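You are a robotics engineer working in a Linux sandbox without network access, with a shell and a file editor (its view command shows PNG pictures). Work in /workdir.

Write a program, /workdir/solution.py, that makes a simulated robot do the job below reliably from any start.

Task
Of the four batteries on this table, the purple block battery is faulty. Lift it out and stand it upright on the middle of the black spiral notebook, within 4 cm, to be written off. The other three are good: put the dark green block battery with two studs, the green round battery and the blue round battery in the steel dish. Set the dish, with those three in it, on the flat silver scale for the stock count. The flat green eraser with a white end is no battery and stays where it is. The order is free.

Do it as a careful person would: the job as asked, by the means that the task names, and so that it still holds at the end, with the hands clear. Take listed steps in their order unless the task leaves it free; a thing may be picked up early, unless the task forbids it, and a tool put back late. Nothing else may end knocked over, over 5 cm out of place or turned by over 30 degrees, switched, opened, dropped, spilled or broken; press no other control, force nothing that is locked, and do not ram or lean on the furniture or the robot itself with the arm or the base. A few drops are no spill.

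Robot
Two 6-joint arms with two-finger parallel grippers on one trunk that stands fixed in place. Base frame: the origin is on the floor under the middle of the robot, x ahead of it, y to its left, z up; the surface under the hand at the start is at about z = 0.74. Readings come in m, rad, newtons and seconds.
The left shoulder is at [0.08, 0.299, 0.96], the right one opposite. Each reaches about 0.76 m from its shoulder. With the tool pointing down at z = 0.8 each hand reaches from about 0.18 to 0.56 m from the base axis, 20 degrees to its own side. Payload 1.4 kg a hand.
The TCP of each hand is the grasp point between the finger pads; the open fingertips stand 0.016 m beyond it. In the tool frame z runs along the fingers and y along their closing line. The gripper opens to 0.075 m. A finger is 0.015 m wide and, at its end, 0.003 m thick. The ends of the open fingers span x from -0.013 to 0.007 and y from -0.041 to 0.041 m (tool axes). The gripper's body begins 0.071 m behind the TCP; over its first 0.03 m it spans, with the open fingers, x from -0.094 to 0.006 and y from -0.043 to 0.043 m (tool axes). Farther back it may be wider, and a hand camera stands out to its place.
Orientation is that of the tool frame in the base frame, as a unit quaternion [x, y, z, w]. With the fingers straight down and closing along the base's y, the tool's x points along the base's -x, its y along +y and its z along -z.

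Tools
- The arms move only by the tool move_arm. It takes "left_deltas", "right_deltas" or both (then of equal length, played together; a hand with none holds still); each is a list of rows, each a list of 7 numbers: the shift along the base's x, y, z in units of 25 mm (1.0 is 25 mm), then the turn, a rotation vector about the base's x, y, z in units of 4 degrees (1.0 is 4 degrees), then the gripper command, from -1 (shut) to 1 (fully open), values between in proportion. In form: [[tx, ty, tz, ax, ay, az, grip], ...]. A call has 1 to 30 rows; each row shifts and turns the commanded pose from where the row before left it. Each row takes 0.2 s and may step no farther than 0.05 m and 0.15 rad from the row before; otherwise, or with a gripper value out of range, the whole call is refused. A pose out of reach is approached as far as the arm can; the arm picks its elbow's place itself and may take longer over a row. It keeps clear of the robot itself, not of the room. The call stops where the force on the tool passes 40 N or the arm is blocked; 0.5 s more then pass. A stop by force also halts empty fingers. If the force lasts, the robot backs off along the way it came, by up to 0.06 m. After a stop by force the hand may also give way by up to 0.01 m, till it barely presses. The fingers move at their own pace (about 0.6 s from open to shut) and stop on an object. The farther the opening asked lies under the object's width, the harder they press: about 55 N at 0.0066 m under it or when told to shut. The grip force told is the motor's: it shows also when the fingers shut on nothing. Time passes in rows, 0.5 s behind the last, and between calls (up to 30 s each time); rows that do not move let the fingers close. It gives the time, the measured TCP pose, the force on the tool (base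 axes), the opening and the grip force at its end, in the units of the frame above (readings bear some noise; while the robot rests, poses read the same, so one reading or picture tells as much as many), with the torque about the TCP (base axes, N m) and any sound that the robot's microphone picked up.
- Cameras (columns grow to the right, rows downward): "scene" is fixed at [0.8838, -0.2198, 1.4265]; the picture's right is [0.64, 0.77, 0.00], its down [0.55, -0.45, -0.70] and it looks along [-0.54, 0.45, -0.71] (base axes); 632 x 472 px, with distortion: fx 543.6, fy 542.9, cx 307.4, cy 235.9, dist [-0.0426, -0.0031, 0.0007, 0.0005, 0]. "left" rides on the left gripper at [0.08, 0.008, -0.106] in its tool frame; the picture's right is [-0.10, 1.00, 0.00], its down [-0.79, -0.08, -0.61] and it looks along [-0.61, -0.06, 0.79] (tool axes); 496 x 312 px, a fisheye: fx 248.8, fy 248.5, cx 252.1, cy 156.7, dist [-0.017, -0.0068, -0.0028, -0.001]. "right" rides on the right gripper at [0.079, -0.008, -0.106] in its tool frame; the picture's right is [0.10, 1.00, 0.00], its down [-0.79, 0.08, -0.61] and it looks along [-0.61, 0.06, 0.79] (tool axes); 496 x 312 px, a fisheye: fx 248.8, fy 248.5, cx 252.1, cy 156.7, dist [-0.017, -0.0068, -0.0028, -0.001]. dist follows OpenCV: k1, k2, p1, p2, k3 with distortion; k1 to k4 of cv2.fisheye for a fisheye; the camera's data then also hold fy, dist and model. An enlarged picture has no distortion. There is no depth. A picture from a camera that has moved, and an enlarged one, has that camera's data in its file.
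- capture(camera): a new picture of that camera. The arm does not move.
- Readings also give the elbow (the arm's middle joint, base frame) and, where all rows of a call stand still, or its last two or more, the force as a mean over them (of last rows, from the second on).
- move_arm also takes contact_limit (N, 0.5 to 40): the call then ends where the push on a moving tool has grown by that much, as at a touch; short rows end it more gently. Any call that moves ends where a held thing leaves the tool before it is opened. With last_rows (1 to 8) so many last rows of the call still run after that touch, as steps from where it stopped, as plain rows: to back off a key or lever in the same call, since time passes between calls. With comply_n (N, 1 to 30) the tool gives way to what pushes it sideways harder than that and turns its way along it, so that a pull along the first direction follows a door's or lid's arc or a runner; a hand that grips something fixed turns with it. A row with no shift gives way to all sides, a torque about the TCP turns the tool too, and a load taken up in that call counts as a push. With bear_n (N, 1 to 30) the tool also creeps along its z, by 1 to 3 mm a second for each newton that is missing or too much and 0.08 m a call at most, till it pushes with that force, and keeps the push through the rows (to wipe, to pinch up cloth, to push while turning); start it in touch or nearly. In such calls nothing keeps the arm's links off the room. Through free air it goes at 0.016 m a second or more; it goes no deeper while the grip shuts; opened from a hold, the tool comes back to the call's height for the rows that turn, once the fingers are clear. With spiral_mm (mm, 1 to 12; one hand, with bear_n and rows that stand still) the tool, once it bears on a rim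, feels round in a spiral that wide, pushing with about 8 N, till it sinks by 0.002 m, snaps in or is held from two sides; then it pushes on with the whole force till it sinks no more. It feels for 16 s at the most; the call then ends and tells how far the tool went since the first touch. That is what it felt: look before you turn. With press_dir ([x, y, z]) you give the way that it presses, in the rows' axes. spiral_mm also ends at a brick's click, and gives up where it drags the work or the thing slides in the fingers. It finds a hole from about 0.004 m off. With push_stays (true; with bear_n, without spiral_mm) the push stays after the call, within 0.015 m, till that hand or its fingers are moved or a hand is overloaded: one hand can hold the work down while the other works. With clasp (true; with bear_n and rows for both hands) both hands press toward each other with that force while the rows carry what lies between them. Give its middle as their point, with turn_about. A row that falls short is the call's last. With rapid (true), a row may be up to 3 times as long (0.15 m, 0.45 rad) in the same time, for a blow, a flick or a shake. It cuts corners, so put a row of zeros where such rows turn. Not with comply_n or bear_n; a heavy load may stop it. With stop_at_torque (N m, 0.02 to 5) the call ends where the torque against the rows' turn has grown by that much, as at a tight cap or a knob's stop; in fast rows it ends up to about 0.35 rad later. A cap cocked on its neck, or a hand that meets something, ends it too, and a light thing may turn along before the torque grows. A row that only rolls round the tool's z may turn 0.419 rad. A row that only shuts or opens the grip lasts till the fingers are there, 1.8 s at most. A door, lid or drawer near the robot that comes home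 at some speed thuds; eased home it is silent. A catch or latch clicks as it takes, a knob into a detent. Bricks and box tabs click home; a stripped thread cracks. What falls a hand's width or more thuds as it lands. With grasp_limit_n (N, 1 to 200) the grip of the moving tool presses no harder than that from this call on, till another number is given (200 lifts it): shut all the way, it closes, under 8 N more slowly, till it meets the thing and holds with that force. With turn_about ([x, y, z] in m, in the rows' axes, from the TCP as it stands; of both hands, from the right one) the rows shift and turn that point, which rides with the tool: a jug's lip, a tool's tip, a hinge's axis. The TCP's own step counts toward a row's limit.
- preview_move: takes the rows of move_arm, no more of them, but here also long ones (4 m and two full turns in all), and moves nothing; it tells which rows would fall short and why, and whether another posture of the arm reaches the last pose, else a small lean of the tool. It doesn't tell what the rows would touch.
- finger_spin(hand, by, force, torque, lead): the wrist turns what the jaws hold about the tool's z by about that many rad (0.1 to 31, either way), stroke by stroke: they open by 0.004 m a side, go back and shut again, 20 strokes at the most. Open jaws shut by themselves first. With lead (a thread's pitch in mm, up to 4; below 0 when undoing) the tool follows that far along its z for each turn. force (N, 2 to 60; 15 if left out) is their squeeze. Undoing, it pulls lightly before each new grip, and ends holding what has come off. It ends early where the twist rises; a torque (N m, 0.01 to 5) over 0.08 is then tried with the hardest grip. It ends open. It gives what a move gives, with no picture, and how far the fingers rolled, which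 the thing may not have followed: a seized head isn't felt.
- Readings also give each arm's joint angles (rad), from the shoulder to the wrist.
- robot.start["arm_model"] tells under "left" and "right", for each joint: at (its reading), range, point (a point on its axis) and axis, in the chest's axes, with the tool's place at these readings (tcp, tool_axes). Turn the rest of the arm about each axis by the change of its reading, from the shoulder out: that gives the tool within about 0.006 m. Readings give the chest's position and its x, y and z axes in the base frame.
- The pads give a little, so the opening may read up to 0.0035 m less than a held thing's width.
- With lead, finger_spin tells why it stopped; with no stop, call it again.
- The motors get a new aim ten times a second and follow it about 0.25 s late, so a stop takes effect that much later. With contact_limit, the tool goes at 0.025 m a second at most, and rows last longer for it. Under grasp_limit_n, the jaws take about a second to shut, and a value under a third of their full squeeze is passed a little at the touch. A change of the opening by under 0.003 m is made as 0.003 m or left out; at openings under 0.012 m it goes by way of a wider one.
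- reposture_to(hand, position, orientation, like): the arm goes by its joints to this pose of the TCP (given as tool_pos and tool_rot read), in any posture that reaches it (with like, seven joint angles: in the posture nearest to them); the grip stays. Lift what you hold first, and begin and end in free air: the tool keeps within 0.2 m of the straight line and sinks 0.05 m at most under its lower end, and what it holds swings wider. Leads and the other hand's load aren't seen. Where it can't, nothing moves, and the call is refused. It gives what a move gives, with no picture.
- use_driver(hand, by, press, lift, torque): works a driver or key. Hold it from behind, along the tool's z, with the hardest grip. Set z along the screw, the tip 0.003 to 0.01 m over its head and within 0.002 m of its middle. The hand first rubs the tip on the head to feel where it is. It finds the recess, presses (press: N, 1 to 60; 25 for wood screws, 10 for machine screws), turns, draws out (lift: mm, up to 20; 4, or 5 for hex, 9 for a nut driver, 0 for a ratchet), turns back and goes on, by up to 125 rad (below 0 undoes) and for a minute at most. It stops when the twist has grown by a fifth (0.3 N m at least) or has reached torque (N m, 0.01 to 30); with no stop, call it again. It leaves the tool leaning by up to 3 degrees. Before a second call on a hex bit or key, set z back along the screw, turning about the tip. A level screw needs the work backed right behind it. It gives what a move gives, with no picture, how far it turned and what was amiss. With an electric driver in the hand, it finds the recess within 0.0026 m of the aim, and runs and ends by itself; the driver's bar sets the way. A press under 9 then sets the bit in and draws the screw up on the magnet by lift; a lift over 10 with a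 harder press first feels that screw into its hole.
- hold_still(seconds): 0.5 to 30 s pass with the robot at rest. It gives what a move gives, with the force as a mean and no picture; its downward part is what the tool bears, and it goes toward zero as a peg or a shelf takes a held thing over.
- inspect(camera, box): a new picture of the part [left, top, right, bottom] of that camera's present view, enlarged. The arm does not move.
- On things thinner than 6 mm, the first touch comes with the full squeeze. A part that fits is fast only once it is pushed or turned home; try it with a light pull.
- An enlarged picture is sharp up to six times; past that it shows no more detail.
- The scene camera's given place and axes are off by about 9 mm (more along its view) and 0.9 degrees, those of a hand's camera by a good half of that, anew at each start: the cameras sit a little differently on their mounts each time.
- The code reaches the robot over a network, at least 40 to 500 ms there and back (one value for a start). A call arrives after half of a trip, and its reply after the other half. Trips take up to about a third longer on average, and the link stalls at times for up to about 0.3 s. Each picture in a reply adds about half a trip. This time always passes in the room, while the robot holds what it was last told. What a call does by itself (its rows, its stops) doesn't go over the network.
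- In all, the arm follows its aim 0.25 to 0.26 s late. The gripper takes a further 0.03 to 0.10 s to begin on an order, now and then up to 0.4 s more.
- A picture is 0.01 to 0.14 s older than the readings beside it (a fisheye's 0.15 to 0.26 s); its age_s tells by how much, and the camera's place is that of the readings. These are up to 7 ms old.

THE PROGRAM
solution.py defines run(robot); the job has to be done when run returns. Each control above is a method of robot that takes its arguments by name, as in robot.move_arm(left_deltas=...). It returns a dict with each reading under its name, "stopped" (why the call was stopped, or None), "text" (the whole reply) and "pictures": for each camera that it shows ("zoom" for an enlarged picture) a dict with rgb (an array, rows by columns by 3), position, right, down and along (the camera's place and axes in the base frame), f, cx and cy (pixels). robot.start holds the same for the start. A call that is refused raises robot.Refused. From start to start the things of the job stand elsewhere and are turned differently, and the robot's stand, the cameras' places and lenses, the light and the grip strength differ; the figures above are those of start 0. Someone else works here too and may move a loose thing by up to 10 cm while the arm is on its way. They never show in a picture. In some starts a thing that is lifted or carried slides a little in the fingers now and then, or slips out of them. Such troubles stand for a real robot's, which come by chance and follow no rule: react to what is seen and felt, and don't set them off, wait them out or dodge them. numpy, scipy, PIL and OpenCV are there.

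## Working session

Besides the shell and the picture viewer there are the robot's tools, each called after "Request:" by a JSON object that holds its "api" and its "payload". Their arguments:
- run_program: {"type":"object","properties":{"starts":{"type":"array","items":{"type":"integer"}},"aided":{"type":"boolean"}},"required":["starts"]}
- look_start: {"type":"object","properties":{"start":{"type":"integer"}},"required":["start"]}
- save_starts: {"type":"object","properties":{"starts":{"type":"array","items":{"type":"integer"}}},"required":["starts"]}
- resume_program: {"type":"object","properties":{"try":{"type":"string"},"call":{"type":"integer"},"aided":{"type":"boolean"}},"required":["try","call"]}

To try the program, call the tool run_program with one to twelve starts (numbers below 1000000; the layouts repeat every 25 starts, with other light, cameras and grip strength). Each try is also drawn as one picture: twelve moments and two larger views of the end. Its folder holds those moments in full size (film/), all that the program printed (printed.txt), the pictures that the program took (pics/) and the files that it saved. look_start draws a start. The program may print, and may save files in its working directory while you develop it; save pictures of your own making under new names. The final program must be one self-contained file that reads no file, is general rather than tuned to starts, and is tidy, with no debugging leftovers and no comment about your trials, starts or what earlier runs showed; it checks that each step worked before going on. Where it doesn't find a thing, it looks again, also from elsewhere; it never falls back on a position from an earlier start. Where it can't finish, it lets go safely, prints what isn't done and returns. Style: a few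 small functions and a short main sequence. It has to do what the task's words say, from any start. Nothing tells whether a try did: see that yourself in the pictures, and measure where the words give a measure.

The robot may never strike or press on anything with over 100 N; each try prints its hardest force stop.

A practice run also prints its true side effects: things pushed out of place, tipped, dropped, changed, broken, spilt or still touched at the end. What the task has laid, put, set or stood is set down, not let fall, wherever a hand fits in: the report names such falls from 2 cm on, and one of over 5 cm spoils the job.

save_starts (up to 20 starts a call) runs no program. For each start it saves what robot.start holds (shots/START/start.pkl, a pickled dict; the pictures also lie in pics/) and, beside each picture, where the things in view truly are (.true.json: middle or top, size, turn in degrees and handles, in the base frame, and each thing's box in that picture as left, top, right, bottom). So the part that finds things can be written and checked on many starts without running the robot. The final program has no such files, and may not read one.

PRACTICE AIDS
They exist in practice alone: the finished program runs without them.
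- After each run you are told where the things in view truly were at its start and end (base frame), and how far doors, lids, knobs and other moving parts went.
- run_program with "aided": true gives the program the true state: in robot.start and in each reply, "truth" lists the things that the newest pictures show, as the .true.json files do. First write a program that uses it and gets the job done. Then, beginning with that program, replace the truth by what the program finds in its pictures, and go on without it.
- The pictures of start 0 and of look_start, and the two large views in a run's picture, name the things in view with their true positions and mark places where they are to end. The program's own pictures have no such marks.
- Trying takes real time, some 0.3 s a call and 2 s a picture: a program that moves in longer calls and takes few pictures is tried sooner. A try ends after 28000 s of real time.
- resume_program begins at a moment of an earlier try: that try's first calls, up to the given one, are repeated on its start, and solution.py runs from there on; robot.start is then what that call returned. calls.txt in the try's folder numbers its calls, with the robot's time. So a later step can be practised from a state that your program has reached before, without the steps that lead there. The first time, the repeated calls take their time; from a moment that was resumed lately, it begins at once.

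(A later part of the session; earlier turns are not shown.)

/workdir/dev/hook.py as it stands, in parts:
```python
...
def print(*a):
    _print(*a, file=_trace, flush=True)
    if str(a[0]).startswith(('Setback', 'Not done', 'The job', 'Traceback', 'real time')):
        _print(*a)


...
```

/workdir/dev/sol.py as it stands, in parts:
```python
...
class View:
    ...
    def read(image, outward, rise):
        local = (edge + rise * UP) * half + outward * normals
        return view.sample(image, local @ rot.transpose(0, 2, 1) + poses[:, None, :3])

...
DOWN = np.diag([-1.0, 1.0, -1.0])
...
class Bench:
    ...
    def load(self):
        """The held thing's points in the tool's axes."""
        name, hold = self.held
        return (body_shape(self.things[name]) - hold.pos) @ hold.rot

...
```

View /workdir/runs/018_start317/film.png

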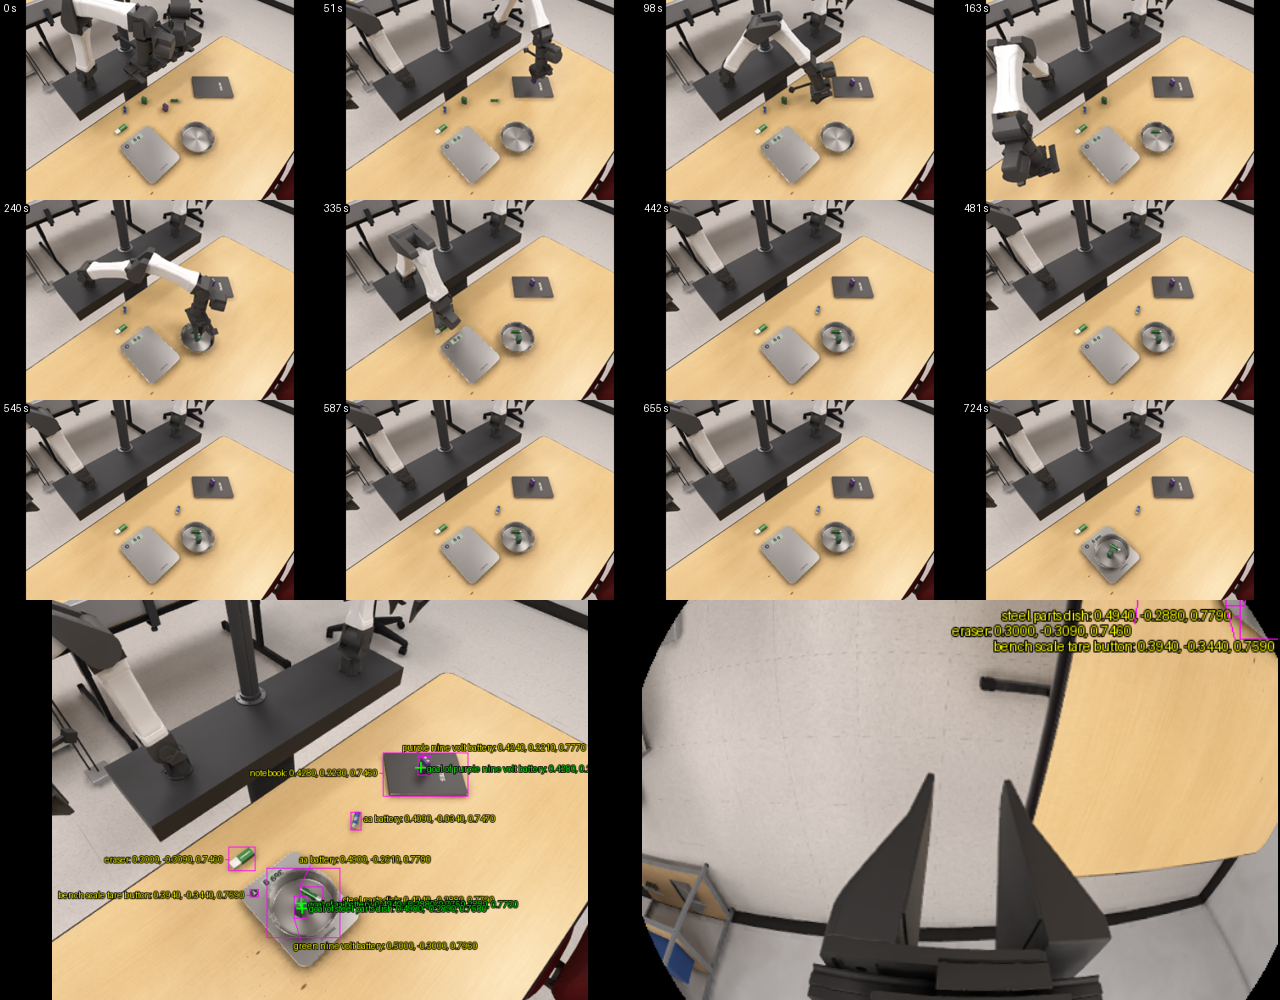

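```bash
cd /workdir; sed -n 205,330p runs/018_start317/trace.txt | cut -c1-260
```

```text
      eraser [ 0.3081 -0.2954  0.746 ] yaw 89 m 1.00
      green round battery [ 0.5628 -0.0719  0.7611] yaw 47 m 0.99
      blue round battery [ 0.2368 -0.226   0.7471] yaw 148 m 0.85
      notebook [0.4453 0.2209 0.7465] yaw -44 m 0.54
      scale [ 0.4861 -0.2882  0.749 ] yaw -1 m 0.70
      dish [ 0.5879 -0.0923  0.761 ] yaw 0 m 0.70
Setback: the blue round battery is 3 cm from where it was expected
  #115 capture {'camera': 'scene'}
  #116 inspect {'camera': 'scene', 'box': [251, 209, 305, 263]}
  #117 inspect {'camera': 'scene', 'box': [198, 271, 257, 330]}
  #118 inspect {'camera': 'scene', 'box': [369, 280, 429, 340]}
  #119 inspect {'camera': 'scene', 'box': [205, 230, 260, 286]}
  #120 inspect {'camera': 'scene', 'box': [414, 171, 462, 220]}
  seen by scene
      purple block battery [0.4386 0.2219 0.7755] yaw -20 m 1.06
      green block battery [ 0.266  -0.1203  0.7625] yaw 29 m 1.04
      eraser [ 0.3082 -0.2954  0.746 ] yaw 89 m 1.00
      green round battery [ 0.5629 -0.0719  0.7611] yaw 47 m 0.99
      blue round battery [ 0.2366 -0.226   0.7471] yaw 148 m 0.85
SURVEY offset {'left': array([ 0.004 , -0.0082,  0.    ]), 'right': array([0.0075, 0.0087, 0.    ])}
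      purple block battery [0.4386 0.2219 0.7755] yaw -20 m 1.06
      green block battery [ 0.266  -0.1203  0.7625] yaw 29 m 1.04
      eraser [ 0.3082 -0.2954  0.746 ] yaw 89 m 1.00
      green round battery [ 0.5629 -0.0719  0.7611] yaw 47 m 0.99
      blue round battery [ 0.2366 -0.226   0.7471] yaw 148 m 0.85
      notebook [0.4453 0.2211 0.7465] yaw 136 m 0.54
      scale [ 0.4862 -0.2881  0.749 ] yaw -1 m 0.70
      dish [ 0.588  -0.0923  0.761 ] yaw 0 m 0.70
PLAN blue round battery right pos [ 0.2384 -0.2271  0.7593] z [-0.22  0.14 -0.97] y [0.54 0.84 0.  ] gap 0.046 -> [ 0.5796 -0.1169  0.7733] z [ 0.18 -0.19 -0.97] y [-0.74 -0.68  0.  ] dish cost 5.9 0.2s
PLAN green block battery right pos [ 0.2678 -0.1193  0.7753] z [-0.23 -0.12 -0.97] y [-0.48  0.88  0.  ] gap 0.049 -> [ 0.573  -0.1142  0.7893] z [ 0.18 -0.19 -0.97] y [-0.72 -0.69  0.  ] dish cost 3.9 0.3s
  #121 r n=19 d=[235.9 442.4 -91. ] g=1.00 -> t=202.2 [0.2762, -0.1179, 0.8475] F[-0.4, -0.3, -0.5] gap 0.0749  
  #122 capture {'camera': 'right'}
  #123 inspect {'camera': 'right', 'box': [197, 32, 337, 172]}
  #124 inspect {'camera': 'right', 'box': [115, 0, 251, 136]}
  seen by right
      green block battery [ 0.263  -0.1071  0.7625] yaw 23 m 1.10
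      blue round battery [ 0.2305 -0.2112  0.7471] yaw 143 m 0.85
LINE UP green block battery [ 0.266  -0.1203  0.7625] yaw 23 m 1.10 offset [ 0.0104 -0.0044  0.    ] mount [-0.0004 -0.0015  0.0061]
PLAN green block battery right pos [ 0.2679 -0.1195  0.7753] z [-0.24 -0.1  -0.97] y [-0.39  0.92  0.  ] gap 0.049 -> [ 0.5863 -0.0911  0.7893] z [ 0.21 -0.16 -0.97] y [-0.61 -0.8   0.  ] dish cost 4.7 0.2s
  #125 r n=3 d=[-18.7   2.8   0. ] g=0.30 -> t=205.2 [0.259, -0.1158, 0.8446] F[3.9, 1.4, -0.6] gap 0.0488  
  #126 r n=5 d=[ -1.5   0.7 -24.6] g=0.30 12-> t=207.0 [0.2599, -0.1128, 0.8259] F[0.6, -0.9, 0.8] gap 0.0488  
  #127 r n=2 d=[-2.4 -2.3 -5.9] g=0.30 12-> t=208.1 [0.2575, -0.1142, 0.8195] F[-2.8, -1.6, 1.5] gap 0.0488  
  #128 capture {'camera': 'right'}
  #129 inspect {'camera': 'right', 'box': [195, 70, 306, 181]}
CLOSE green block battery [ 0.266  -0.1203  0.7625] yaw 23 m 1.00 offset [ 0.0134 -0.0047  0.    ]
  #130 r n=1 d=[-3.  -0.6  0. ] g=0.30 -> t=209.8 [0.2547, -0.1158, 0.818] F[1.8, 0.8, 0.5] gap 0.0488  
  #131 r n=6 d=[ -0.2   1.  -28. ] g=0.30 12-> t=211.8 [0.2536, -0.1135, 0.791] F[0.4, -0.6, 1.8] gap 0.0488  
  #132 r n=4 d=[  0.9  -1.3 -15.7] g=0.30 12-> t=213.4 [0.2526, -0.1154, 0.7758] F[-1.2, -0.7, 2.3] gap 0.0488  
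REACHED green block battery 0.0005 z 0.7625
  #133 r n=2 d=[0. 0. 0.] g=-1.00 -> t=214.9 [0.2537, -0.1151, 0.7754] F[-2.0, -1.3, 1.8] gap 0.0160  
GRIPPED green block battery err [-0.0008 -0.0003  0.0001]
  #134 r n=2 d=[ 0.  0. 25.] g=-1.00 -> t=216.3 [0.2508, -0.1174, 0.7923] F[-0.6, 0.2, -3.6] gap 0.0160  
  #135 r n=3 d=[ 2.9  2.3 30. ] g=-1.00 -> t=217.6 [0.2561, -0.1146, 0.821] F[-0.4, 0.2, -2.8] gap 0.0160  
  #136 r n=1 d=[-2.4 -0.5 14.8] g=-1.00 -> t=218.6 [0.2542, -0.116, 0.8354] F[0.6, -0.7, -1.9] gap 0.0160  
  #137 r n=18 d=[145.9  40.6  -0.9] g=-1.00 -> t=222.9 [0.3994, -0.0707, 0.844] F[-7.0, -5.9, -0.4] gap 0.0160  
  #138 r n=18 d=[172.8 -11.   18.7] g=-1.00 -> t=227.3 [0.5702, -0.0824, 0.863] F[-10.3, -5.9, -1.3] gap 0.0160  
  #139 r n=1 d=[ 2.7 -4.   0. ] g=-1.00 -> t=228.3 [0.5732, -0.0863, 0.8635] F[4.6, 3.8, 0.8] gap 0.0160  
  #140 capture {'camera': 'right'}
AIM dish [ 0.5988 -0.0875  0.761 ] yaw 0 m 0.67 was [ 0.588  -0.0923  0.761 ] -> green block battery [ 0.5938 -0.0961  0.7765] yaw 143 m 1.00 offset [ 0.0134 -0.0047  0.    ] held at [ 0.5883 -0.0922  0.8507]
  #141 r n=6 d=[  5.5  -3.9 -10.2] g=-1.00 -> t=231.1 [0.5781, -0.0916, 0.8495] F[-7.5, -3.7, -2.1] gap 0.0160  
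  #142 r n=1 d=[0.6 1.4 3.8] g=-1.00 -> t=232.0 [0.5774, -0.0906, 0.8444] F[-8.6, -4.9, -2.8] gap 0.0160  
  #143 r n=1 d=[1.3 0.4 8.9] g=-1.00 -> t=233.0 [0.5791, -0.0909, 0.8516] F[5.5, 4.1, -1.5] gap 0.0160  
  #144 r n=6 d=[ -0.4   0.7 -28. ] g=-1.00 12-> t=234.2 [0.5776, -0.0912, 0.842] F[4.8, 3.5, -0.1] gap 0.0160 stopped in row 2 (right hand): limit 
  #145 r n=6 d=[  1.1   1.  -28. ] g=-1.00 12-> t=235.6 [0.5792, -0.0903, 0.831] F[1.4, 2.0, -0.7] gap 0.0160 stopped in row 3 (right hand): limit 
  #146 r n=6 d=[ -0.5   0.1 -28. ] g=-1.00 12-> t=236.9 [0.5814, -0.0876, 0.8325] F[3.4, 3.2, -0.7] gap 0.0160 stopped in row 3 (right hand): limit 
  #147 r n=6 d=[ -2.7  -2.6 -28. ] g=-1.00 12-> t=238.6 [0.5788, -0.0894, 0.817] F[-5.4, -4.0, -0.9] gap 0.0160 stopped in row 5 (right hand): limit 
  #148 r n=4 d=[ -0.1  -0.8 -15.7] g=-1.00 12-> t=240.1 [0.5788, -0.0894, 0.8136] F[-2.5, -1.5, -0.6] gap 0.0160 stopped in row 4 (right hand): limit 
  #149 r n=12 d=[0. 0. 0.] g=-1.00 B-> t=243.3 [0.5849, -0.088, 0.8019] F[4.2, 3.0, 3.7] gap 0.0160  
  #150 r n=12 d=[0. 0. 0.] g=-1.00 B-> t=246.5 [0.5878, -0.0876, 0.8008] F[-1.2, 0.2, 5.5] gap 0.0160  
  #151 r n=12 d=[0. 0. 0.] g=-1.00 B-> t=249.6 [0.5882, -0.0878, 0.8012] F[-5.8, -3.2, 3.7] gap 0.0160  
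  #152 r n=2 d=[ 0. -0. 10.] g=-1.00 -> t=250.8 [0.5896, -0.0874, 0.8025] F[-4.2, -2.7, 2.0] gap 0.0160  
SET DOWN miss 0.0132 xy [0.0109 0.0028 0.0132]
  #153 r n=2 d=[0. 0. 0.] g=0.14 -> t=252.2 [0.5848, -0.0883, 0.7959] F[-2.1, -1.5, 0.0] gap 0.0429  
  #154 r n=2 d=[ 0.  0. 25.] g=0.14 -> t=253.6 [0.5802, -0.0896, 0.8133] F[8.8, 5.3, -0.7] gap 0.0429  
  #155 r n=3 d=[ 4.6  1.3 30. ] g=0.14 -> t=255.1 [0.603, -0.0772, 0.8571] F[-7.4, -3.6, -0.5] gap 0.0429  
  #156 r n=2 d=[0. 0. 0.] g=1.00 -> t=256.8 [0.5869, -0.0865, 0.8143] F[9.2, 5.9, -2.1] gap 0.0749 stopped in row 2 (right hand): the force on the tool passed its limit at 40 N (the readings are from after the stop); the commanded pose is now the measured one 
Setback: the right arm was stopped in row 2 (right hand): the force on the tool passed its limit at 40 N (the readings are from after the stop); the commanded pose is now the measured one
  #157 r n=2 d=[ 0. -0. 25.] g=1.00 -> t=258.7 [0.5929, -0.0822, 0.8269] F[8.4, 5.6, -1.2] gap 0.0749 stopped in row 2 (right hand): the force on the tool passed its limit at 40 N (the readings are from after the stop); the commanded pose is now the measured o
  #158 capture {'camera': 'scene'}
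  #159 inspect {'camera': 'scene', 'box': [198, 271, 257, 330]}
  #160 inspect {'camera': 'scene', 'box': [374, 290, 434, 350]}
  #161 inspect {'camera': 'scene', 'box': [205, 230, 260, 286]}
  seen by scene
      eraser [ 0.3082 -0.2954  0.746 ] yaw 90 m 1.00
      blue round battery [ 0.2367 -0.2261  0.7471] yaw 148 m 0.84
      green block battery [ 0.5878 -0.0819  0.7668] yaw -36 m 0.68 LYING z=[ 0.8 -0.6  0. ]
  #162 r n=2 d=[-0. -0. 20.] g=1.00 -> t=266.0 [0.5929, -0.0821, 0.8348] F[-31.0, -18.1, -7.4] gap 0.0749  
  #163 r n=1 d=[-0.  -0.1 12.1] g=1.00 -> t=267.6 [0.5902, -0.0819, 0.8345] F[-27.0, -16.6, -3.4] gap 0.0749  
  #164 r n=1 d=[ 2.7 -0.3 12.4] g=1.00 -> t=268.6 [0.588, -0.0842, 0.8178] F[8.3, 6.2, -0.5] gap 0.0749 stopped in row 1 (right hand): the force on the tool passed its limit at 40 N (the readings are from after the stop); the commanded pose is now the measured
  #165 l n=11 d=[ 294.2 -146.    33.6] g=1.00 -> t=271.6 [0.3364, 0.4178, 0.9822] F[-0.6, 0.4, -1.1] gap 0.0749  
  #166 capture {'camera': 'left'}
  #167 inspect {'camera': 'left', 'box': [0, 106, 44, 150]}
  #168 inspect {'camera': 'left', 'box': [73, 49, 144, 120]}
  seen by left
      purple block battery [0.4294 0.2113 0.7755] yaw -15 m 1.09
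SURVEY offset {'left': array([ 0.004 , -0.0082,  0.    ]), 'right': array([ 0.0134, -0.0047,  0.    ])}
      purple block battery [0.4294 0.2113 0.7755] yaw -15 m 1.09
      eraser [ 0.3082 -0.2954  0.746 ] yaw 90 m 1.00
      blue round battery [ 0.2367 -0.2261  0.7471] yaw 148 m 0.84
      green block battery [ 0.5824 -0.0998  0.7765] yaw 143 m 1.00
      notebook [0.4761 0.2096 0.7465] yaw 23 m 0.21
      scale [ 0.4862 -0.2881  0.749 ] yaw -0 m 0.65
      dish [ 0.5874 -0.0911  0.761 ] yaw 0 m 0.52
      green round battery [ 0.5622 -0.0707  0.7611] yaw 47 m 1.00
PLAN purple block battery left pos [0.4294 0.2113 0.787 ] z [ 0.  0. -1.] y [0.27 0.96 0.  ] gap 0.049 -> [0.4761 0.2096 0.787 ] z [ 0.  0. -1.] y [-0.97  0.26  0.  ] notebook cost 0.0 0.3s
PLAN blue round battery right pos [ 0.2385 -0.2272  0.7593] z [-0.22  0.14 -0.97] y [0.53 0.85 0.  ] gap 0.046 -> [0.3618 0.0489 0.7593] z [-0.22  0.14 -0.97] y [0.53 0.85 0.  ] None cost 10.9 2.1s
  #169 l n=9 d=[  89.  -198.3 -134.8] g=1.00 -> t=278.1 [0.4246, 0.2186, 0.8468] F[-5.7, 2.0, -0.6] gap 0.0749  
  #170 capture {'camera': 'left'}
  #171 inspect {'camera': 'left', 'box': [192, 28, 329, 165]}
  seen by left
      purple block battery [0.4252 0.2158 0.7755] yaw 165 m 1.10
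  #172 l n=19 d=[-385.1  340.7   93.3] g=1.00 -> t=284.1 [0.042, 0.5604, 0.9365] F[0.4, 6.9, 1.6] gap 0.0749  
  #173 r n=2 d=[ 0.  0. 24.] g=1.00 -> t=285.4 [0.5951, -0.0801, 0.8379] F[-28.7, -16.7, -7.6] gap 0.0749  
  #174 r n=17 d=[-189.5 -456.4   44.7] g=1.00 -> t=290.0 [0.4028, -0.5395, 0.8738] F[3.2, -1.9, 0.8] gap 0.0749  
  #175 r n=17 d=[-366.1  -22.6   57.5] g=1.00 -> t=294.2 [0.0359, -0.5614, 0.9281] F[-0.3, -5.2, 0.7] gap 0.0749  
  #176 capture {'camera': 'scene'}
  #177 inspect {'camera': 'scene', 'box': [198, 271, 257, 330]}
  #178 inspect {'camera': 'scene', 'box': [373, 289, 433, 349]}
  #179 inspect {'camera': 'scene', 'box': [205, 230, 260, 286]}
  #180 inspect {'camera': 'scene', 'box': [413, 171, 462, 220]}
  seen by scene
      purple block battery [0.4385 0.2223 0.7755] yaw -20 m 1.06
      eraser [ 0.3082 -0.2954  0.746 ] yaw 89 m 1.00
      blue round battery [ 0.2367 -0.2261  0.7471] yaw -33 m 0.85
      green block battery [ 0.5877 -0.0818  0.7668] yaw -36 m 0.64 LYING z=[ 0.8 -0.6  0. ]
SURVEY offset {'left': array([ 0.004 , -0.0082,  0.    ]), 'right': array([ 0.0134, -0.0047,  0.    ])}
```

```bash
cd /workdir; cat > dev/t_bend.py <<'EOF'
import pickle, glob, sys, numpy as np
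rows=[]
for f in sorted(glob.glob('runs/01[4-9]_start*/log.pkl')+glob.glob('runs/02*_start*/log.pkl')):
    L=pickle.load(open(f,'rb'))
    best=(9,)
    for i,(name,k,r,p) in enumerate(L):
        if name!='move_arm': continue
        h='left' if 'left_deltas' in k else 'right'
        q=r[h+'_joint angles']; F=np.linalg.norm(r[h+'_force'])
        rows.append((q[3],F,'40 N' in (r['stopped'] or '')))
        if q[3]<best[0]: best=(q[3],i+1,F,r[h+'_tool_pos'])
        if '40 N' in (r['stopped'] or ''): print('   STOP',f,i+1,q,r[h+'_tool_pos'])
    if best[0]<0.45: print(f.split('/')[1],best)
rows=np.array(rows)
for lo,hi in zip([-1,0.1,.2,.3,.4,.5,.6,.8,1.0],[0.1,.2,.3,.4,.5,.6,.8,1.0,3]):
    m=(rows[:,0]>=lo)&(rows[:,0]<hi)
    if m.any(): print(lo,hi,m.sum(),np.percentile(rows[m,1],[50,95,100]).round(1))
EOF
python3 dev/t_bend.py; python3 - <<'EOF'
import pickle
L=pickle.load(open('/workdir/runs/018_start317/log.pkl','rb'))
for i in range(137,165):
    n,k,r,p=L[i]
    if n=='move_arm': print(i+1,r['right_joint angles'],r['right_tool_pos'],r['right_force'])
S=pickle.load(open('/workdir/runs/018_start317/start.pkl','rb')); print(S['arm_model']['right']['range'])
EOF
```

```text
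014_start212 (0.323, 96, np.float64(1.8055470085267789), [0.642, -0.035, 0.8627])
   STOP runs/015_start237/log.pkl 91 [0.415, 1.183, 0.0, 1.007, 0.079, 1.522, -0.047] [0.6564, 0.03, 0.7783]
015_start237 (0.375, 107, np.float64(5.578530272392541), [0.6383, -0.037, 0.8648])
016_start261 (0.405, 42, np.float64(7.767238891652554), [0.4505, 0.1008, 0.8575])
018_start312 (0.387, 94, np.float64(5.873670062235366), [0.6385, -0.0376, 0.8649])
   STOP runs/018_start317/log.pkl 156 [0.524, 1.319, 0.0, 0.44, 1.302, 1.806, -1.976] [0.5869, -0.0865, 0.8143]
   STOP runs/018_start317/log.pkl 157 [0.524, 1.302, 0.0, 0.431, 1.288, 1.806, -1.976] [0.5929, -0.0822, 0.8269]
   STOP runs/018_start317/log.pkl 164 [0.525, 1.312, 0.0, 0.443, 1.295, 1.806, -1.976] [0.588, -0.0842, 0.8178]
018_start317 (0.36, 155, np.float64(8.244392033376384), [0.603, -0.0772, 0.8571])
0.3 0.4 5 [5.7 7.8 8.2]
0.4 0.5 11 [10.2 35.4 36.7]
0.5 0.6 26 [ 7.6 15.4 16.2]
0.6 0.8 344 [ 5.2 14.3 17.7]
0.8 1.0 1083 [ 5.5 13.7 16.7]
1.0 3 8316 [ 3.8  8.9 15. ]
138 [0.546, 1.145, 0.0, 0.595, 1.309, 1.812, -1.951] [0.5702, -0.0824, 0.863] [-10.3, -5.9, -1.3]
139 [0.538, 1.148, 0.0, 0.588, 1.309, 1.812, -1.96] [0.5732, -0.0863, 0.8635] [4.6, 3.8, 0.8]
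141 [0.524, 1.162, 0.0, 0.618, 1.269, 1.812, -1.981] [0.5781, -0.0916, 0.8495] [-7.5, -3.7, -2.1]
142 [0.527, 1.164, 0.0, 0.634, 1.253, 1.812, -1.979] [0.5774, -0.0906, 0.8444] [-8.6, -4.9, -2.8]
143 [0.524, 1.154, 0.0, 0.627, 1.26, 1.812, -1.981] [0.5791, -0.0909, 0.8516] [5.5, 4.1, -1.5]
144 [0.525, 1.15, 0.0, 0.67, 1.225, 1.81, -1.979] [0.5776, -0.0912, 0.842] [4.8, 3.5, -0.1]
145 [0.525, 1.143, 0.0, 0.731, 1.155, 1.812, -1.979] [0.5792, -0.0903, 0.831] [1.4, 2.0, -0.7]
146 [0.527, 1.143, 0.0, 0.726, 1.148, 1.81, -1.979] [0.5814, -0.0876, 0.8325] [3.4, 3.2, -0.7]
147 [0.527, 1.152, 0.0, 0.768, 1.108, 1.81, -1.976] [0.5788, -0.0894, 0.817] [-5.4, -4.0, -0.9]
148 [0.527, 1.161, 0.0, 0.766, 1.107, 1.813, -1.976] [0.5788, -0.0894, 0.8136] [-2.5, -1.5, -0.6]
149 [0.527, 1.182, 0.0, 0.778, 1.051, 1.822, -1.974] [0.5849, -0.088, 0.8019] [4.2, 3.0, 3.7]
150 [0.527, 1.183, 0.0, 0.782, 1.031, 1.831, -1.974] [0.5878, -0.0876, 0.8008] [-1.2, 0.2, 5.5]
151 [0.527, 1.183, 0.0, 0.784, 1.028, 1.833, -1.974] [0.5882, -0.0878, 0.8012] [-5.8, -3.2, 3.7]
152 [0.524, 1.25, 0.0, 0.637, 1.141, 1.822, -1.976] [0.5896, -0.0874, 0.8025] [-4.2, -2.7, 2.0]
153 [0.524, 1.276, 0.0, 0.604, 1.178, 1.81, -1.976] [0.5848, -0.0883, 0.7959] [-2.1, -1.5, 0.0]
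154 [0.525, 1.264, 0.0, 0.555, 1.26, 1.81, -1.976] [0.5802, -0.0896, 0.8133] [8.8, 5.3, -0.7]
155 [0.522, 1.285, 0.0, 0.36, 1.307, 1.806, -1.976] [0.603, -0.0772, 0.8571] [-7.4, -3.6, -0.5]
156 [0.524, 1.319, 0.0, 0.44, 1.302, 1.806, -1.976] [0.5869, -0.0865, 0.8143] [9.2, 5.9, -2.1]
157 [0.524, 1.302, 0.0, 0.431, 1.288, 1.806, -1.976] [0.5929, -0.0822, 0.8269] [8.4, 5.6, -1.2]
162 [0.524, 1.286, 0.0, 0.433, 1.295, 1.806, -1.976] [0.5929, -0.0821, 0.8348] [-31.0, -18.1, -7.4]
163 [0.527, 1.285, 0.0, 0.435, 1.304, 1.806, -1.976] [0.5902, -0.0819, 0.8345] [-27.0, -16.6, -3.4]
164 [0.525, 1.312, 0.0, 0.443, 1.295, 1.806, -1.976] [0.588, -0.0842, 0.8178] [8.3, 6.2, -0.5]
165 [0.524, 1.29, 0.0, 0.478, 1.29, 1.806, -1.976] [0.5856, -0.0863, 0.8199] [1.4, 0.4, -1.4]
[[-2.58309, 3.01942], [-1.53589, 2.05949], [0.0, 0.0], [0.03491, 3.05433], [-1.53589, 1.53589], [0.03491, 3.10669], [-2.05949, 2.05949]]
```

```bash
cd /workdir; for r in 018_start302 018_start312 016_start269; do echo == $r; cat runs/$r/printed.txt; n=$(grep -n "left the tool" runs/$r/trace.txt | head -1 | cut -d: -f1); sed -n "$((n-16)),$((n+3))p" runs/$r/trace.txt | cut -c1-250; done
```

```text
== 018_start302
Setback: the purple block battery is 4 cm from where it was expected
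Setback: the blue round battery is 4 cm from where it was expected
Setback: the right arm was stopped in row 3 (right hand): the held thing left the tool; the commanded pose is now the measured one
The job is done.
real time 800 s, cpu 73 s
LINE UP green block battery [ 0.3598 -0.0856  0.7625] yaw -10 m 1.07 offset [-0.0102  0.0006  0.    ] mount [-0.0039  0.0071  0.001 ]
PLAN green block battery right pos [ 0.3592 -0.0888  0.7755] z [ 0.07  0.4  -0.91] y [-0.98  0.18  0.  ] gap 0.058 -> [ 0.5092 -0.0451  0.7895] z [ 0.17  0.37 -0.91] y [-0.9   0.43  0.  ] dish cost 3.7 0.2s
  #173 r n=4 d=[17.7 48.4  0. ] g=0.54 -> t=331.2 [0.3714, -0.0876, 0.8494] F[-4.4, -2.6, -0.4] gap 0.0581  
  #174 r n=6 d=[ -2.1  -1.8 -28. ] g=0.54 12-> t=333.3 [0.3705, -0.0867, 0.8244] F[0.3, -0.2, 1.8] gap 0.0581  
  #175 r n=2 d=[-1.2 -2.7 -4.4] g=0.54 12-> t=334.8 [0.3685, -0.0878, 0.8189] F[3.3, 0.9, 1.2] gap 0.0581  
  #176 capture {'camera': 'right'}
  #177 inspect {'camera': 'right', 'box': [185, 17, 304, 136]}
CLOSE green block battery [ 0.3598 -0.0856  0.7625] yaw -10 m 0.98 offset [-0.0129  0.0021  0.    ]
  #178 r n=1 d=[ 3.6 -3.1  0. ] g=0.54 -> t=336.9 [0.3697, -0.0913, 0.8168] F[-3.2, -0.9, 0.5] gap 0.0581  
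  #179 r n=1 d=[2.4 0.4 0. ] g=0.54 -> t=338.0 [0.3715, -0.0925, 0.8156] F[-3.4, -0.1, 0.2] gap 0.0581  
  #180 r n=6 d=[  0.6   1.6 -28. ] g=0.54 12-> t=340.0 [0.3758, -0.0893, 0.7919] F[-1.3, -0.2, 2.8] gap 0.0581  
  #181 r n=4 d=[ -3.7  -1.6 -16.4] g=0.54 12-> t=341.8 [0.3733, -0.091, 0.7756] F[0.2, 0.7, 1.7] gap 0.0581  
REACHED green block battery 0.0001 z 0.7625
  #182 r n=2 d=[0. 0. 0.] g=-1.00 -> t=343.8 [0.372, -0.0913, 0.7752] F[-2.3, 0.0, 1.5] gap 0.0248  
GRIPPED green block battery err [-0.0001 -0.0004 -0.0003]
  #183 r n=2 d=[ 0.  0. 25.] g=-1.00 -> t=345.1 [0.3651, -0.0949, 0.7894] F[-2.6, -0.8, -2.3] gap 0.0248  
  #184 r n=3 d=[ 6.9  3.6 30. ] g=-1.00 -> t=346.7 [0.3738, -0.0909, 0.818] F[0.0, 1.0, -1.9] gap 0.0000 stopped in row 3 (right hand): the held thing left the tool; the commanded pose is now the measured one 
Setback: the right arm was stopped in row 3 (right hand): the held thing left the tool; the commanded pose is now the measured one
  #185 r n=2 d=[0. 0. 0.] g=0.38 -> t=348.4 [0.3735, -0.0909, 0.8176] F[0.8, 0.0, -0.1] gap 0.0512  
  #186 r n=2 d=[-0.  0. 25.] g=0.38 -> t=349.6 [0.3721, -0.0909, 0.8379] F[0.4, -0.7, -2.1] gap 0.0512  
== 018_start312
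Setback: the right arm was stopped in row 7 (right hand): the held thing left the tool; the commanded pose is now the measured one
The job is done.
real time 744 s, cpu 116 s
  seen by right
      green block battery [0.6566 0.0428 0.7765] yaw -19 m 0.87
LINE UP dish [0.6599 0.0346 0.761 ] yaw 0 m 0.69 offset [-0.0013  0.006   0.    ] mount [ 0.0015  0.0008 -0.0039]
  #126 r n=1 d=[1.3 0.3 0. ] g=0.15 -> t=225.4 [0.6352, -0.0395, 0.8143] F[9.7, 4.7, -1.1] gap 0.0429  
  #127 r n=6 d=[ -1.1  -0.6 -28. ] g=0.15 12-> t=226.6 [0.6353, -0.0397, 0.8109] F[-11.4, -4.8, 0.2] gap 0.0429 stopped in row 3 (right hand): limit 
  #128 r n=6 d=[ -1.2  -0.4 -28. ] g=0.15 12-> t=227.6 [0.6366, -0.0389, 0.8113] F[2.7, 1.1, -0.4] gap 0.0429 stopped in row 2 (right hand): limit 
  #129 r n=6 d=[ -2.5  -1.2 -28. ] g=0.15 12-> t=229.4 [0.636, -0.0399, 0.7942] F[-9.9, -3.7, 2.5] gap 0.0429  
  #130 r n=5 d=[ -1.9  -0.2 -21.4] g=0.15 12-> t=230.6 [0.6324, -0.0405, 0.7866] F[2.7, 1.2, -0.9] gap 0.0429 stopped in row 3 (right hand): limit 
  #131 r n=3 d=[  1.7   0.4 -13.8] g=0.15 12-> t=231.6 [0.6349, -0.0397, 0.7885] F[-0.2, -0.2, -0.2] gap 0.0429 stopped in row 2 (right hand): limit 
REACHED dish 0.0157 z 0.761
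  #132 r n=2 d=[0. 0. 0.] g=-1.00 -> t=233.0 [0.6343, -0.0383, 0.789] F[-7.1, -3.6, 0.4] gap 0.0038  
GRIPPED dish err [0.0002 0.0018 0.0162]
  #133 r n=2 d=[ 0.  0. 25.] g=-1.00 -> t=234.1 [0.6311, -0.0402, 0.796] F[-0.6, -0.4, -2.2] gap 0.0038  
  #134 r n=3 d=[ 3.2  1.9 30. ] g=-1.00 -> t=235.3 [0.6234, -0.0466, 0.8135] F[13.9, 7.2, -4.3] gap 0.0038  
  #135 r n=2 d=[10.9  8.3 15.6] g=-1.00 -> t=236.4 [0.6323, -0.0417, 0.8176] F[-2.4, -1.6, -4.1] gap 0.0038  
  #136 r n=1 d=[ 2.   3.4 11.5] g=-1.00 -> t=237.2 [0.6335, -0.0393, 0.8224] F[11.7, 5.7, -4.3] gap 0.0038  
  #137 r n=19 d=[ -60.7 -275.2   12.4] g=-1.00 -> t=239.5 [0.6495, -0.1105, 0.8721] F[-0.5, 0.5, -0.7] gap 0.0000 stopped in row 7 (right hand): the held thing left the tool; the commanded pose is now the measured one 
Setback: the right arm was stopped in row 7 (right hand): the held thing left the tool; the commanded pose is now the measured one
  #138 r n=2 d=[0. 0. 0.] g=-0.23 -> t=240.7 [0.6495, -0.1105, 0.8722] F[-1.4, 0.3, 0.1] gap 0.0289  
  #139 r n=17 d=[-244.7 -462.3   36. ] g=-0.23 -> t=244.8 [0.4079, -0.5747, 0.9061] F[2.9, -2.3, 0.8] gap 0.0289  
== 016_start269
Setback: the right arm was stopped in row 6 (right hand): the held thing left the tool; the commanded pose is now the measured one
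The job is done.
real time 397 s, cpu 35 s
  #200 inspect {'camera': 'right', 'box': [264, 50, 394, 180]}
  #201 inspect {'camera': 'right', 'box': [260, 0, 411, 151]}
  seen by right
      blue round battery [ 0.5449 -0.0285  0.7611] yaw 94 m 0.95
      green block battery [ 0.5736 -0.0426  0.7765] yaw 50 m 0.78
LINE UP dish [ 0.5707 -0.031   0.761 ] yaw 0 m 0.72 offset [ 0.0167 -0.0165  0.    ] mount [-0.0001 -0.0046 -0.0019]
  #202 r n=1 d=[ 2.8 -0.8  0. ] g=0.15 -> t=317.5 [0.5267, -0.0852, 0.8135] F[-0.2, 0.0, 1.3] gap 0.0429  
  #203 r n=1 d=[2.8 0.8 0. ] g=0.15 -> t=318.4 [0.5297, -0.0838, 0.8136] F[1.2, 1.2, 0.8] gap 0.0429  
  #204 r n=6 d=[ -0.2  -0.6 -28. ] g=0.15 12-> t=320.2 [0.5327, -0.0827, 0.7886] F[0.5, 0.9, 2.3] gap 0.0429  
  #205 r n=3 d=[ -3.2  -1.7 -14.5] g=0.15 12-> t=321.5 [0.5279, -0.0852, 0.7738] F[-0.8, -0.9, 2.0] gap 0.0429  
REACHED dish -0.0003 z 0.761
  #206 r n=2 d=[0. 0. 0.] g=-1.00 -> t=322.7 [0.5307, -0.0807, 0.7749] F[-3.1, -0.7, 1.1] gap 0.0044  
GRIPPED dish err [0.0012 0.0037 0.0008]
  #207 r n=2 d=[ 0.  0. 25.] g=-1.00 -> t=323.8 [0.5275, -0.0824, 0.7799] F[5.4, 1.5, -4.6] gap 0.0044  
  #208 r n=3 d=[ 3.2  1.7 30. ] g=-1.00 -> t=325.1 [0.5139, -0.0911, 0.7922] F[9.1, 2.7, -5.9] gap 0.0041  
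  #209 r n=3 d=[16.8 10.4 39.8] g=-1.00 -> t=326.3 [0.5316, -0.0848, 0.8296] F[7.4, 2.4, -5.2] gap 0.0041  
  #210 r n=16 d=[ -94.5 -208.3    9.3] g=-1.00 -> t=328.5 [0.529, -0.1414, 0.8644] F[-0.7, 0.6, -0.4] gap 0.0000 stopped in row 6 (right hand): the held thing left the tool; the commanded pose is now the measured one 
Setback: the right arm was stopped in row 6 (right hand): the held thing left the tool; the commanded pose is now the measured one
  #211 r n=2 d=[0. 0. 0.] g=-0.23 -> t=329.7 [0.529, -0.1412, 0.8644] F[0.2, 0.0, -0.2] gap 0.0289  
  #212 r n=27 d=[-489.7 -418.1   75.9] g=-0.23 -> t=335.9 [0.0412, -0.5625, 0.938] F[-0.1, -7.3, -0.1] gap 0.0289  
```

```bash
cd /workdir; cat > dev/t_stops.py <<'EOF'
import pickle, glob, sys, numpy as np
rows=[]
for f in sorted(sum([glob.glob(g+'/log.pkl') for g in sys.argv[1:]],[])):
    L=pickle.load(open(f,'rb'))
    prev=None
    for i,(name,k,r,p) in enumerate(L):
        if name!='move_arm': continue
        h='left' if 'left_deltas' in k else 'right'
        if 'contact_limit' in k:
            q=r[h+'_joint angles']
            rows.append((q[3],bool(r['stopped']),r[h+'_tool_pos'][2],r[h+'_force'][2]))
rows=np.array(rows)
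e=[0,.5,.6,.7,.8,.9,1.0,1.1,1.2,1.3,1.5,2,3]
for lo,hi in zip(e,e[1:]):
    m=(rows[:,0]>=lo)&(rows[:,0]<hi)
    if m.any(): print(lo,hi,m.sum(),'stopped %.2f'%rows[m,1].mean(), 'with Fz>6: %d'%((rows[m,1]>0)&(rows[m,3]>6)).sum())
EOF
python3 dev/t_stops.py 'runs/01[4-8]_start*'; grep -h "^REACHED" runs/01[6-8]_start*/trace.txt | awk '{n=$2; v=$(NF-2); if (v>0.008) print}' | sort | head -60
```

```text
0 0.5 1 stopped 1.00 with Fz>6: 0
0.5 0.6 8 stopped 1.00 with Fz>6: 0
0.6 0.7 13 stopped 0.85 with Fz>6: 0
0.7 0.8 80 stopped 0.69 with Fz>6: 0
0.8 0.9 90 stopped 0.48 with Fz>6: 0
0.9 1.0 136 stopped 0.24 with Fz>6: 0
1.0 1.1 175 stopped 0.15 with Fz>6: 0
1.1 1.2 177 stopped 0.01 with Fz>6: 0
1.2 1.3 162 stopped 0.01 with Fz>6: 0
1.3 1.5 213 stopped 0.00 with Fz>6: 0
1.5 2 671 stopped 0.00 with Fz>6: 0
2 3 481 stopped 0.00 with Fz>6: 0
REACHED blue round battery 0.0084 z 0.7513
REACHED blue round battery 0.0168 z 0.7555
REACHED blue round battery 0.0170 z 0.7556
REACHED blue round battery 0.0801 z 0.8051
REACHED dish 0.0090 z 0.761
REACHED dish 0.0118 z 0.761
REACHED dish 0.0157 z 0.761
REACHED dish 0.0208 z 0.761
REACHED green round battery 0.0102 z 0.7522
REACHED green round battery 0.0112 z 0.7527
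REACHED green round battery 0.0117 z 0.7529
REACHED green round battery 0.0123 z 0.7532
REACHED green round battery 0.0145 z 0.7543
REACHED green round battery 0.0147 z 0.7544
```

```bash
cd /workdir; n=$(grep -n "GRIPPED dish" runs/018_start321/trace.txt | head -1 | cut -d: -f1); sed -n "$((n-26)),\$p" runs/018_start321/trace.txt | cut -c1-230
```

```text
  #205 inspect {'camera': 'right', 'box': [287, 28, 395, 137]}
  #206 inspect {'camera': 'right', 'box': [233, 7, 355, 130]}
  seen by right
      green round battery [ 0.5137 -0.09    0.7611] yaw 5 m 0.93
      blue round battery [ 0.4848 -0.1369  0.7611] yaw 137 m 0.91
      green block battery [ 0.5174 -0.1205  0.7765] yaw 49 m 0.79
LINE UP dish [ 0.5184 -0.1148  0.761 ] yaw 0 m 0.67 offset [-0.0084 -0.0174  0.    ] mount [ 0.0076 -0.0026 -0.0098]
PLAN dish right pos [ 0.4748 -0.1747  0.7742] z [ 0.14  0.2  -0.97] y [0.57 0.78 0.24] gap 0.033 -> [ 0.4221 -0.3528  0.7922] z [ 0.22  0.1  -0.97] y [0.89 0.39 0.24] scale cost 1.1 0.4s
  #207 r n=1 d=[13.1  7.1  0. ] g=-0.12 -> t=355.6 [0.4871, -0.1584, 0.8581] F[-5.1, -1.5, -0.8] gap 0.0332  
  #208 r n=1 d=[-3.9  1.1  0. ] g=-0.12 -> t=356.7 [0.4834, -0.1563, 0.8576] F[5.2, 0.5, 0.5] gap 0.0332  
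  #209 r n=6 d=[ -0.2  -1.  -28. ] g=-0.12 12-> t=358.7 [0.4854, -0.1567, 0.834] F[0.6, -0.6, 2.9] gap 0.0332  
  #210 r n=5 d=[ -2.2  -0.6 -20. ] g=-0.12 12-> t=360.4 [0.4831, -0.1564, 0.8133] F[4.7, 0.6, 1.2] gap 0.0332  
  #211 capture {'camera': 'right'}
  #212 inspect {'camera': 'right', 'box': [292, 31, 419, 159]}
  #213 inspect {'camera': 'right', 'box': [223, 23, 370, 170]}
  seen by right
      green round battery [ 0.5227 -0.0804  0.7611] yaw 6 m 0.94
      blue round battery [ 0.4933 -0.128   0.7611] yaw -43 m 0.92
      green block battery [ 0.5336 -0.1099  0.7765] yaw 139 m 0.83
LINE UP dish [ 0.5184 -0.1148  0.761 ] yaw 0 m 0.66 offset [-0.0119 -0.017   0.    ] mount [ 0.0076 -0.0026 -0.0098]
  #214 r n=1 d=[ 3.6 -1.3  0. ] g=-0.12 -> t=363.3 [0.4826, -0.1586, 0.8094] F[-2.3, 1.1, 0.4] gap 0.0332  
  #215 r n=1 d=[4.1 0.9 0. ] g=-0.12 -> t=364.2 [0.4864, -0.1573, 0.8101] F[-5.7, -0.2, 0.1] gap 0.0332  
  #216 r n=6 d=[  0.3  -0.4 -28. ] g=-0.12 12-> t=366.2 [0.4913, -0.1566, 0.7856] F[-0.9, 0.7, 2.4] gap 0.0332  
  #217 r n=3 d=[ -4.6  -1.1 -11.4] g=-0.12 12-> t=367.6 [0.486, -0.1577, 0.774] F[-1.5, -1.0, 1.9] gap 0.0332  
REACHED dish -0.0002 z 0.761
  #218 r n=2 d=[0. 0. 0.] g=-1.00 -> t=368.9 [0.4872, -0.1538, 0.7758] F[-0.5, -0.5, 3.2] gap 0.0040  
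GRIPPED dish err [0.0005 0.0039 0.0016]
  #219 r n=2 d=[ 0. -0. 25.] g=-1.00 -> t=370.1 [0.4837, -0.1558, 0.7823] F[3.6, 1.5, -4.7] gap 0.0040  
  #220 r n=3 d=[ 3.5  2.  30. ] g=-1.00 -> t=371.4 [0.4811, -0.1584, 0.806] F[-5.5, -0.4, -4.8] gap 0.0032  
  #221 r n=2 d=[ 6.1  4.6 27.2] g=-1.00 -> t=372.6 [0.4793, -0.1592, 0.8266] F[-1.2, 0.7, -7.2] gap 0.0036  
  #222 r n=13 d=[ -45.4 -176.6   12.3] g=-1.00 -> t=376.1 [0.4382, -0.3263, 0.8508] F[1.5, 1.4, -2.2] gap 0.0036  
  #223 r n=1 d=[-4.3 -9.5  0. ] g=-1.00 -> t=377.2 [0.4331, -0.3342, 0.8514] F[3.5, 1.3, -4.4] gap 0.0036  
  #224 capture {'camera': 'scene'}
AIM scale [ 0.4717 -0.3231  0.749 ] yaw 1 m 0.75 was [ 0.4717 -0.3231  0.749 ] -> dish [ 0.4897 -0.3226  0.779 ] yaw -30 m 1.00 offset [-0.0081  0.0058  0.    ] held at [ 0.4889 -0.3211  0.8382]
  #225 r n=5 d=[ -2.9 -24.4 -12.4] g=-1.00 -> t=380.1 [0.4285, -0.3561, 0.8447] F[-3.1, 2.6, -2.2] gap 0.0036  
  #226 r n=1 d=[ 1.7 -2.5  0. ] g=-1.00 -> t=381.1 [0.4299, -0.3577, 0.8453] F[-5.7, 1.9, -2.8] gap 0.0036  
  #227 r n=6 d=[  0.3  -0.9 -28. ] g=-1.00 12-> t=383.0 [0.4284, -0.3614, 0.8217] F[-5.9, 1.7, 1.4] gap 0.0032  
  #228 r n=4 d=[  1.8   2.8 -17.5] g=-1.00 12-> t=384.6 [0.4355, -0.3617, 0.8105] F[-2.3, 1.4, 5.3] gap 0.0032  
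  #229 r n=3 d=[-5.3  3.1 -6.3] g=-1.00 12-> t=386.0 [0.4353, -0.3608, 0.8103] F[-1.9, -0.7, 8.5] gap 0.0032  
  #230 r n=12 d=[0. 0. 0.] g=-1.00 B-> t=389.1 [0.4356, -0.3603, 0.8104] F[-1.3, -1.7, 6.1] gap 0.0032  
  #231 r n=12 d=[0. 0. 0.] g=-1.00 B-> t=392.3 [0.4358, -0.36, 0.8107] F[-1.4, -1.8, 3.7] gap 0.0032  
SET DOWN miss 0.0185 xy [ 0.0056 -0.0014  0.0185]
  #232 r n=2 d=[0. 0. 0.] g=-0.22 -> t=393.6 [0.4381, -0.3601, 0.8099] F[-1.8, 0.7, 1.2] gap 0.0292  
  #233 r n=2 d=[ 0.  0. 25.] g=-0.22 -> t=394.8 [0.4364, -0.3592, 0.8243] F[-1.3, -1.3, -3.2] gap 0.0292  
  #234 r n=2 d=[ 1.7 -0.9 25.7] g=-0.22 -> t=395.9 [0.4389, -0.3599, 0.8516] F[-0.4, 0.6, -3.2] gap 0.0292  
  #235 r n=16 d=[-399.6 -199.3   88.4] g=-0.22 -> t=400.0 [0.0431, -0.563, 0.9441] F[-0.4, -2.6, 0.0] gap 0.0292  
  #236 capture {'camera': 'scene'}
  #237 inspect {'camera': 'scene', 'box': [164, 158, 225, 218]}
  #238 inspect {'camera': 'scene', 'box': [61, 226, 125, 290]}
  #239 inspect {'camera': 'scene', 'box': [354, 339, 428, 413]}
  seen by scene
      purple block battery [0.3609 0.185  0.7755] yaw 62 m 1.10
      eraser [ 0.2896 -0.3379  0.746 ] yaw 91 m 1.00
      green block battery [ 0.5391 -0.333   0.7945] yaw 39 m 0.77
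SURVEY offset {'left': array([-0.0192, -0.0244,  0.    ]), 'right': array([-0.0081,  0.0058,  0.    ])}
      purple block battery [0.3609 0.185  0.7755] yaw 62 m 1.10
      eraser [ 0.2896 -0.3379  0.746 ] yaw 91 m 1.00
      green block battery [ 0.511  -0.3544  0.7945] yaw 109 m 1.00
      notebook [0.3647 0.1761 0.7465] yaw -114 m 0.76
      scale [ 0.4715 -0.3263  0.749 ] yaw 1 m 0.64
      dish [ 0.4981 -0.353   0.779 ] yaw 0 m 0.81
      blue round battery [ 0.467  -0.3499  0.7791] yaw -73 m 1.00
      green round battery [ 0.5162 -0.3233  0.7791] yaw -24 m 1.00
The job is done.
real time 565 s, cpu 48 s
```

```bash
cd /workdir; cat > dev/t_final.py <<'EOF'
import re, glob, sys, numpy as np
out=[]
for f in sorted(sum([glob.glob(g+'/trace.txt') for g in sys.argv[1:]],[])):
    t=open(f).read(); s=t[t.rfind('SURVEY offset'):]
    T={}
    for m in re.finditer(r'^      ([a-z ]+) \[([^\]]*)\] yaw (-?\d+)',s,re.M):
        T.setdefault(m[1],(np.array(m[2].split(),float),np.radians(float(m[3]))))
    try:
        p,y=T['scale']; mid=p[:2]+0.018*np.array([np.cos(y),np.sin(y)])
        d=np.linalg.norm(T['dish'][0][:2]-mid); q=np.linalg.norm(T['purple block battery'][0][:2]-T['notebook'][0][:2])
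    except KeyError: continue
    miss=re.findall(r'SET DOWN miss (\S+)',t)[-1]
    out.append((d,q,miss,f.split('/')[1]))
for o in sorted(out)[-8:]: print('dish %.4f purple %.4f miss %s %s'%o)
print()
for o in sorted(out,key=lambda o:o[1])[-6:]: print('dish %.4f purple %.4f miss %s %s'%o)
print(len(out),np.median([o[0] for o in out]),np.median([o[1] for o in out]))
EOF
python3 dev/t_final.py 'runs/01[4-8]_start*'; cat dev/ed.py
```

```text
dish 0.0115 purple 0.0044 miss -0.0046 017_start284
dish 0.0127 purple 0.0040 miss 0.0013 017_start276
dish 0.0131 purple 0.0041 miss -0.0022 016_start274
dish 0.0160 purple 0.0073 miss 0.0020 015_start238
dish 0.0205 purple 0.0055 miss 0.0055 015_start227
dish 0.0245 purple 0.0059 miss 0.0061 016_start254
dish 0.0284 purple 0.0097 miss 0.0185 018_start321
dish 0.0288 purple 0.0056 miss 0.0151 016_start270

dish 0.0113 purple 0.0118 miss 0.0146 015_start245
dish 0.0017 purple 0.0158 miss 0.0071 016_start265
dish 0.0077 purple 0.0181 miss 0.0075 018_start285
dish 0.0051 purple 0.0183 miss 0.0076 017_start297
dish 0.0011 purple 0.0210 miss 0.0090 014_start222
dish 0.0045 purple 0.3020 miss 0.0003 017_start285
60 0.007084238342232834 0.005925748900221679
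def sub(p,a,b,n=1):
    s=open(p).read(); assert a in s,(p,a); open(p,'w').write(s.replace(a,b) if n==0 else s.replace(a,b,n))
def cut(p,a,b,new):
    s=open(p).read(); i=s.index(a); j=s.index(b,i) if b else len(s); open(p,'w').write(s[:i]+new+s[j:])
A,B,C,D,E,F=['/workdir/src/'+n for n in('a_things.py','b_seeing.py','c_planning.py','d_arms.py','e_finding.py','f_job.py')]
H='/workdir/dev/hook.py'
```

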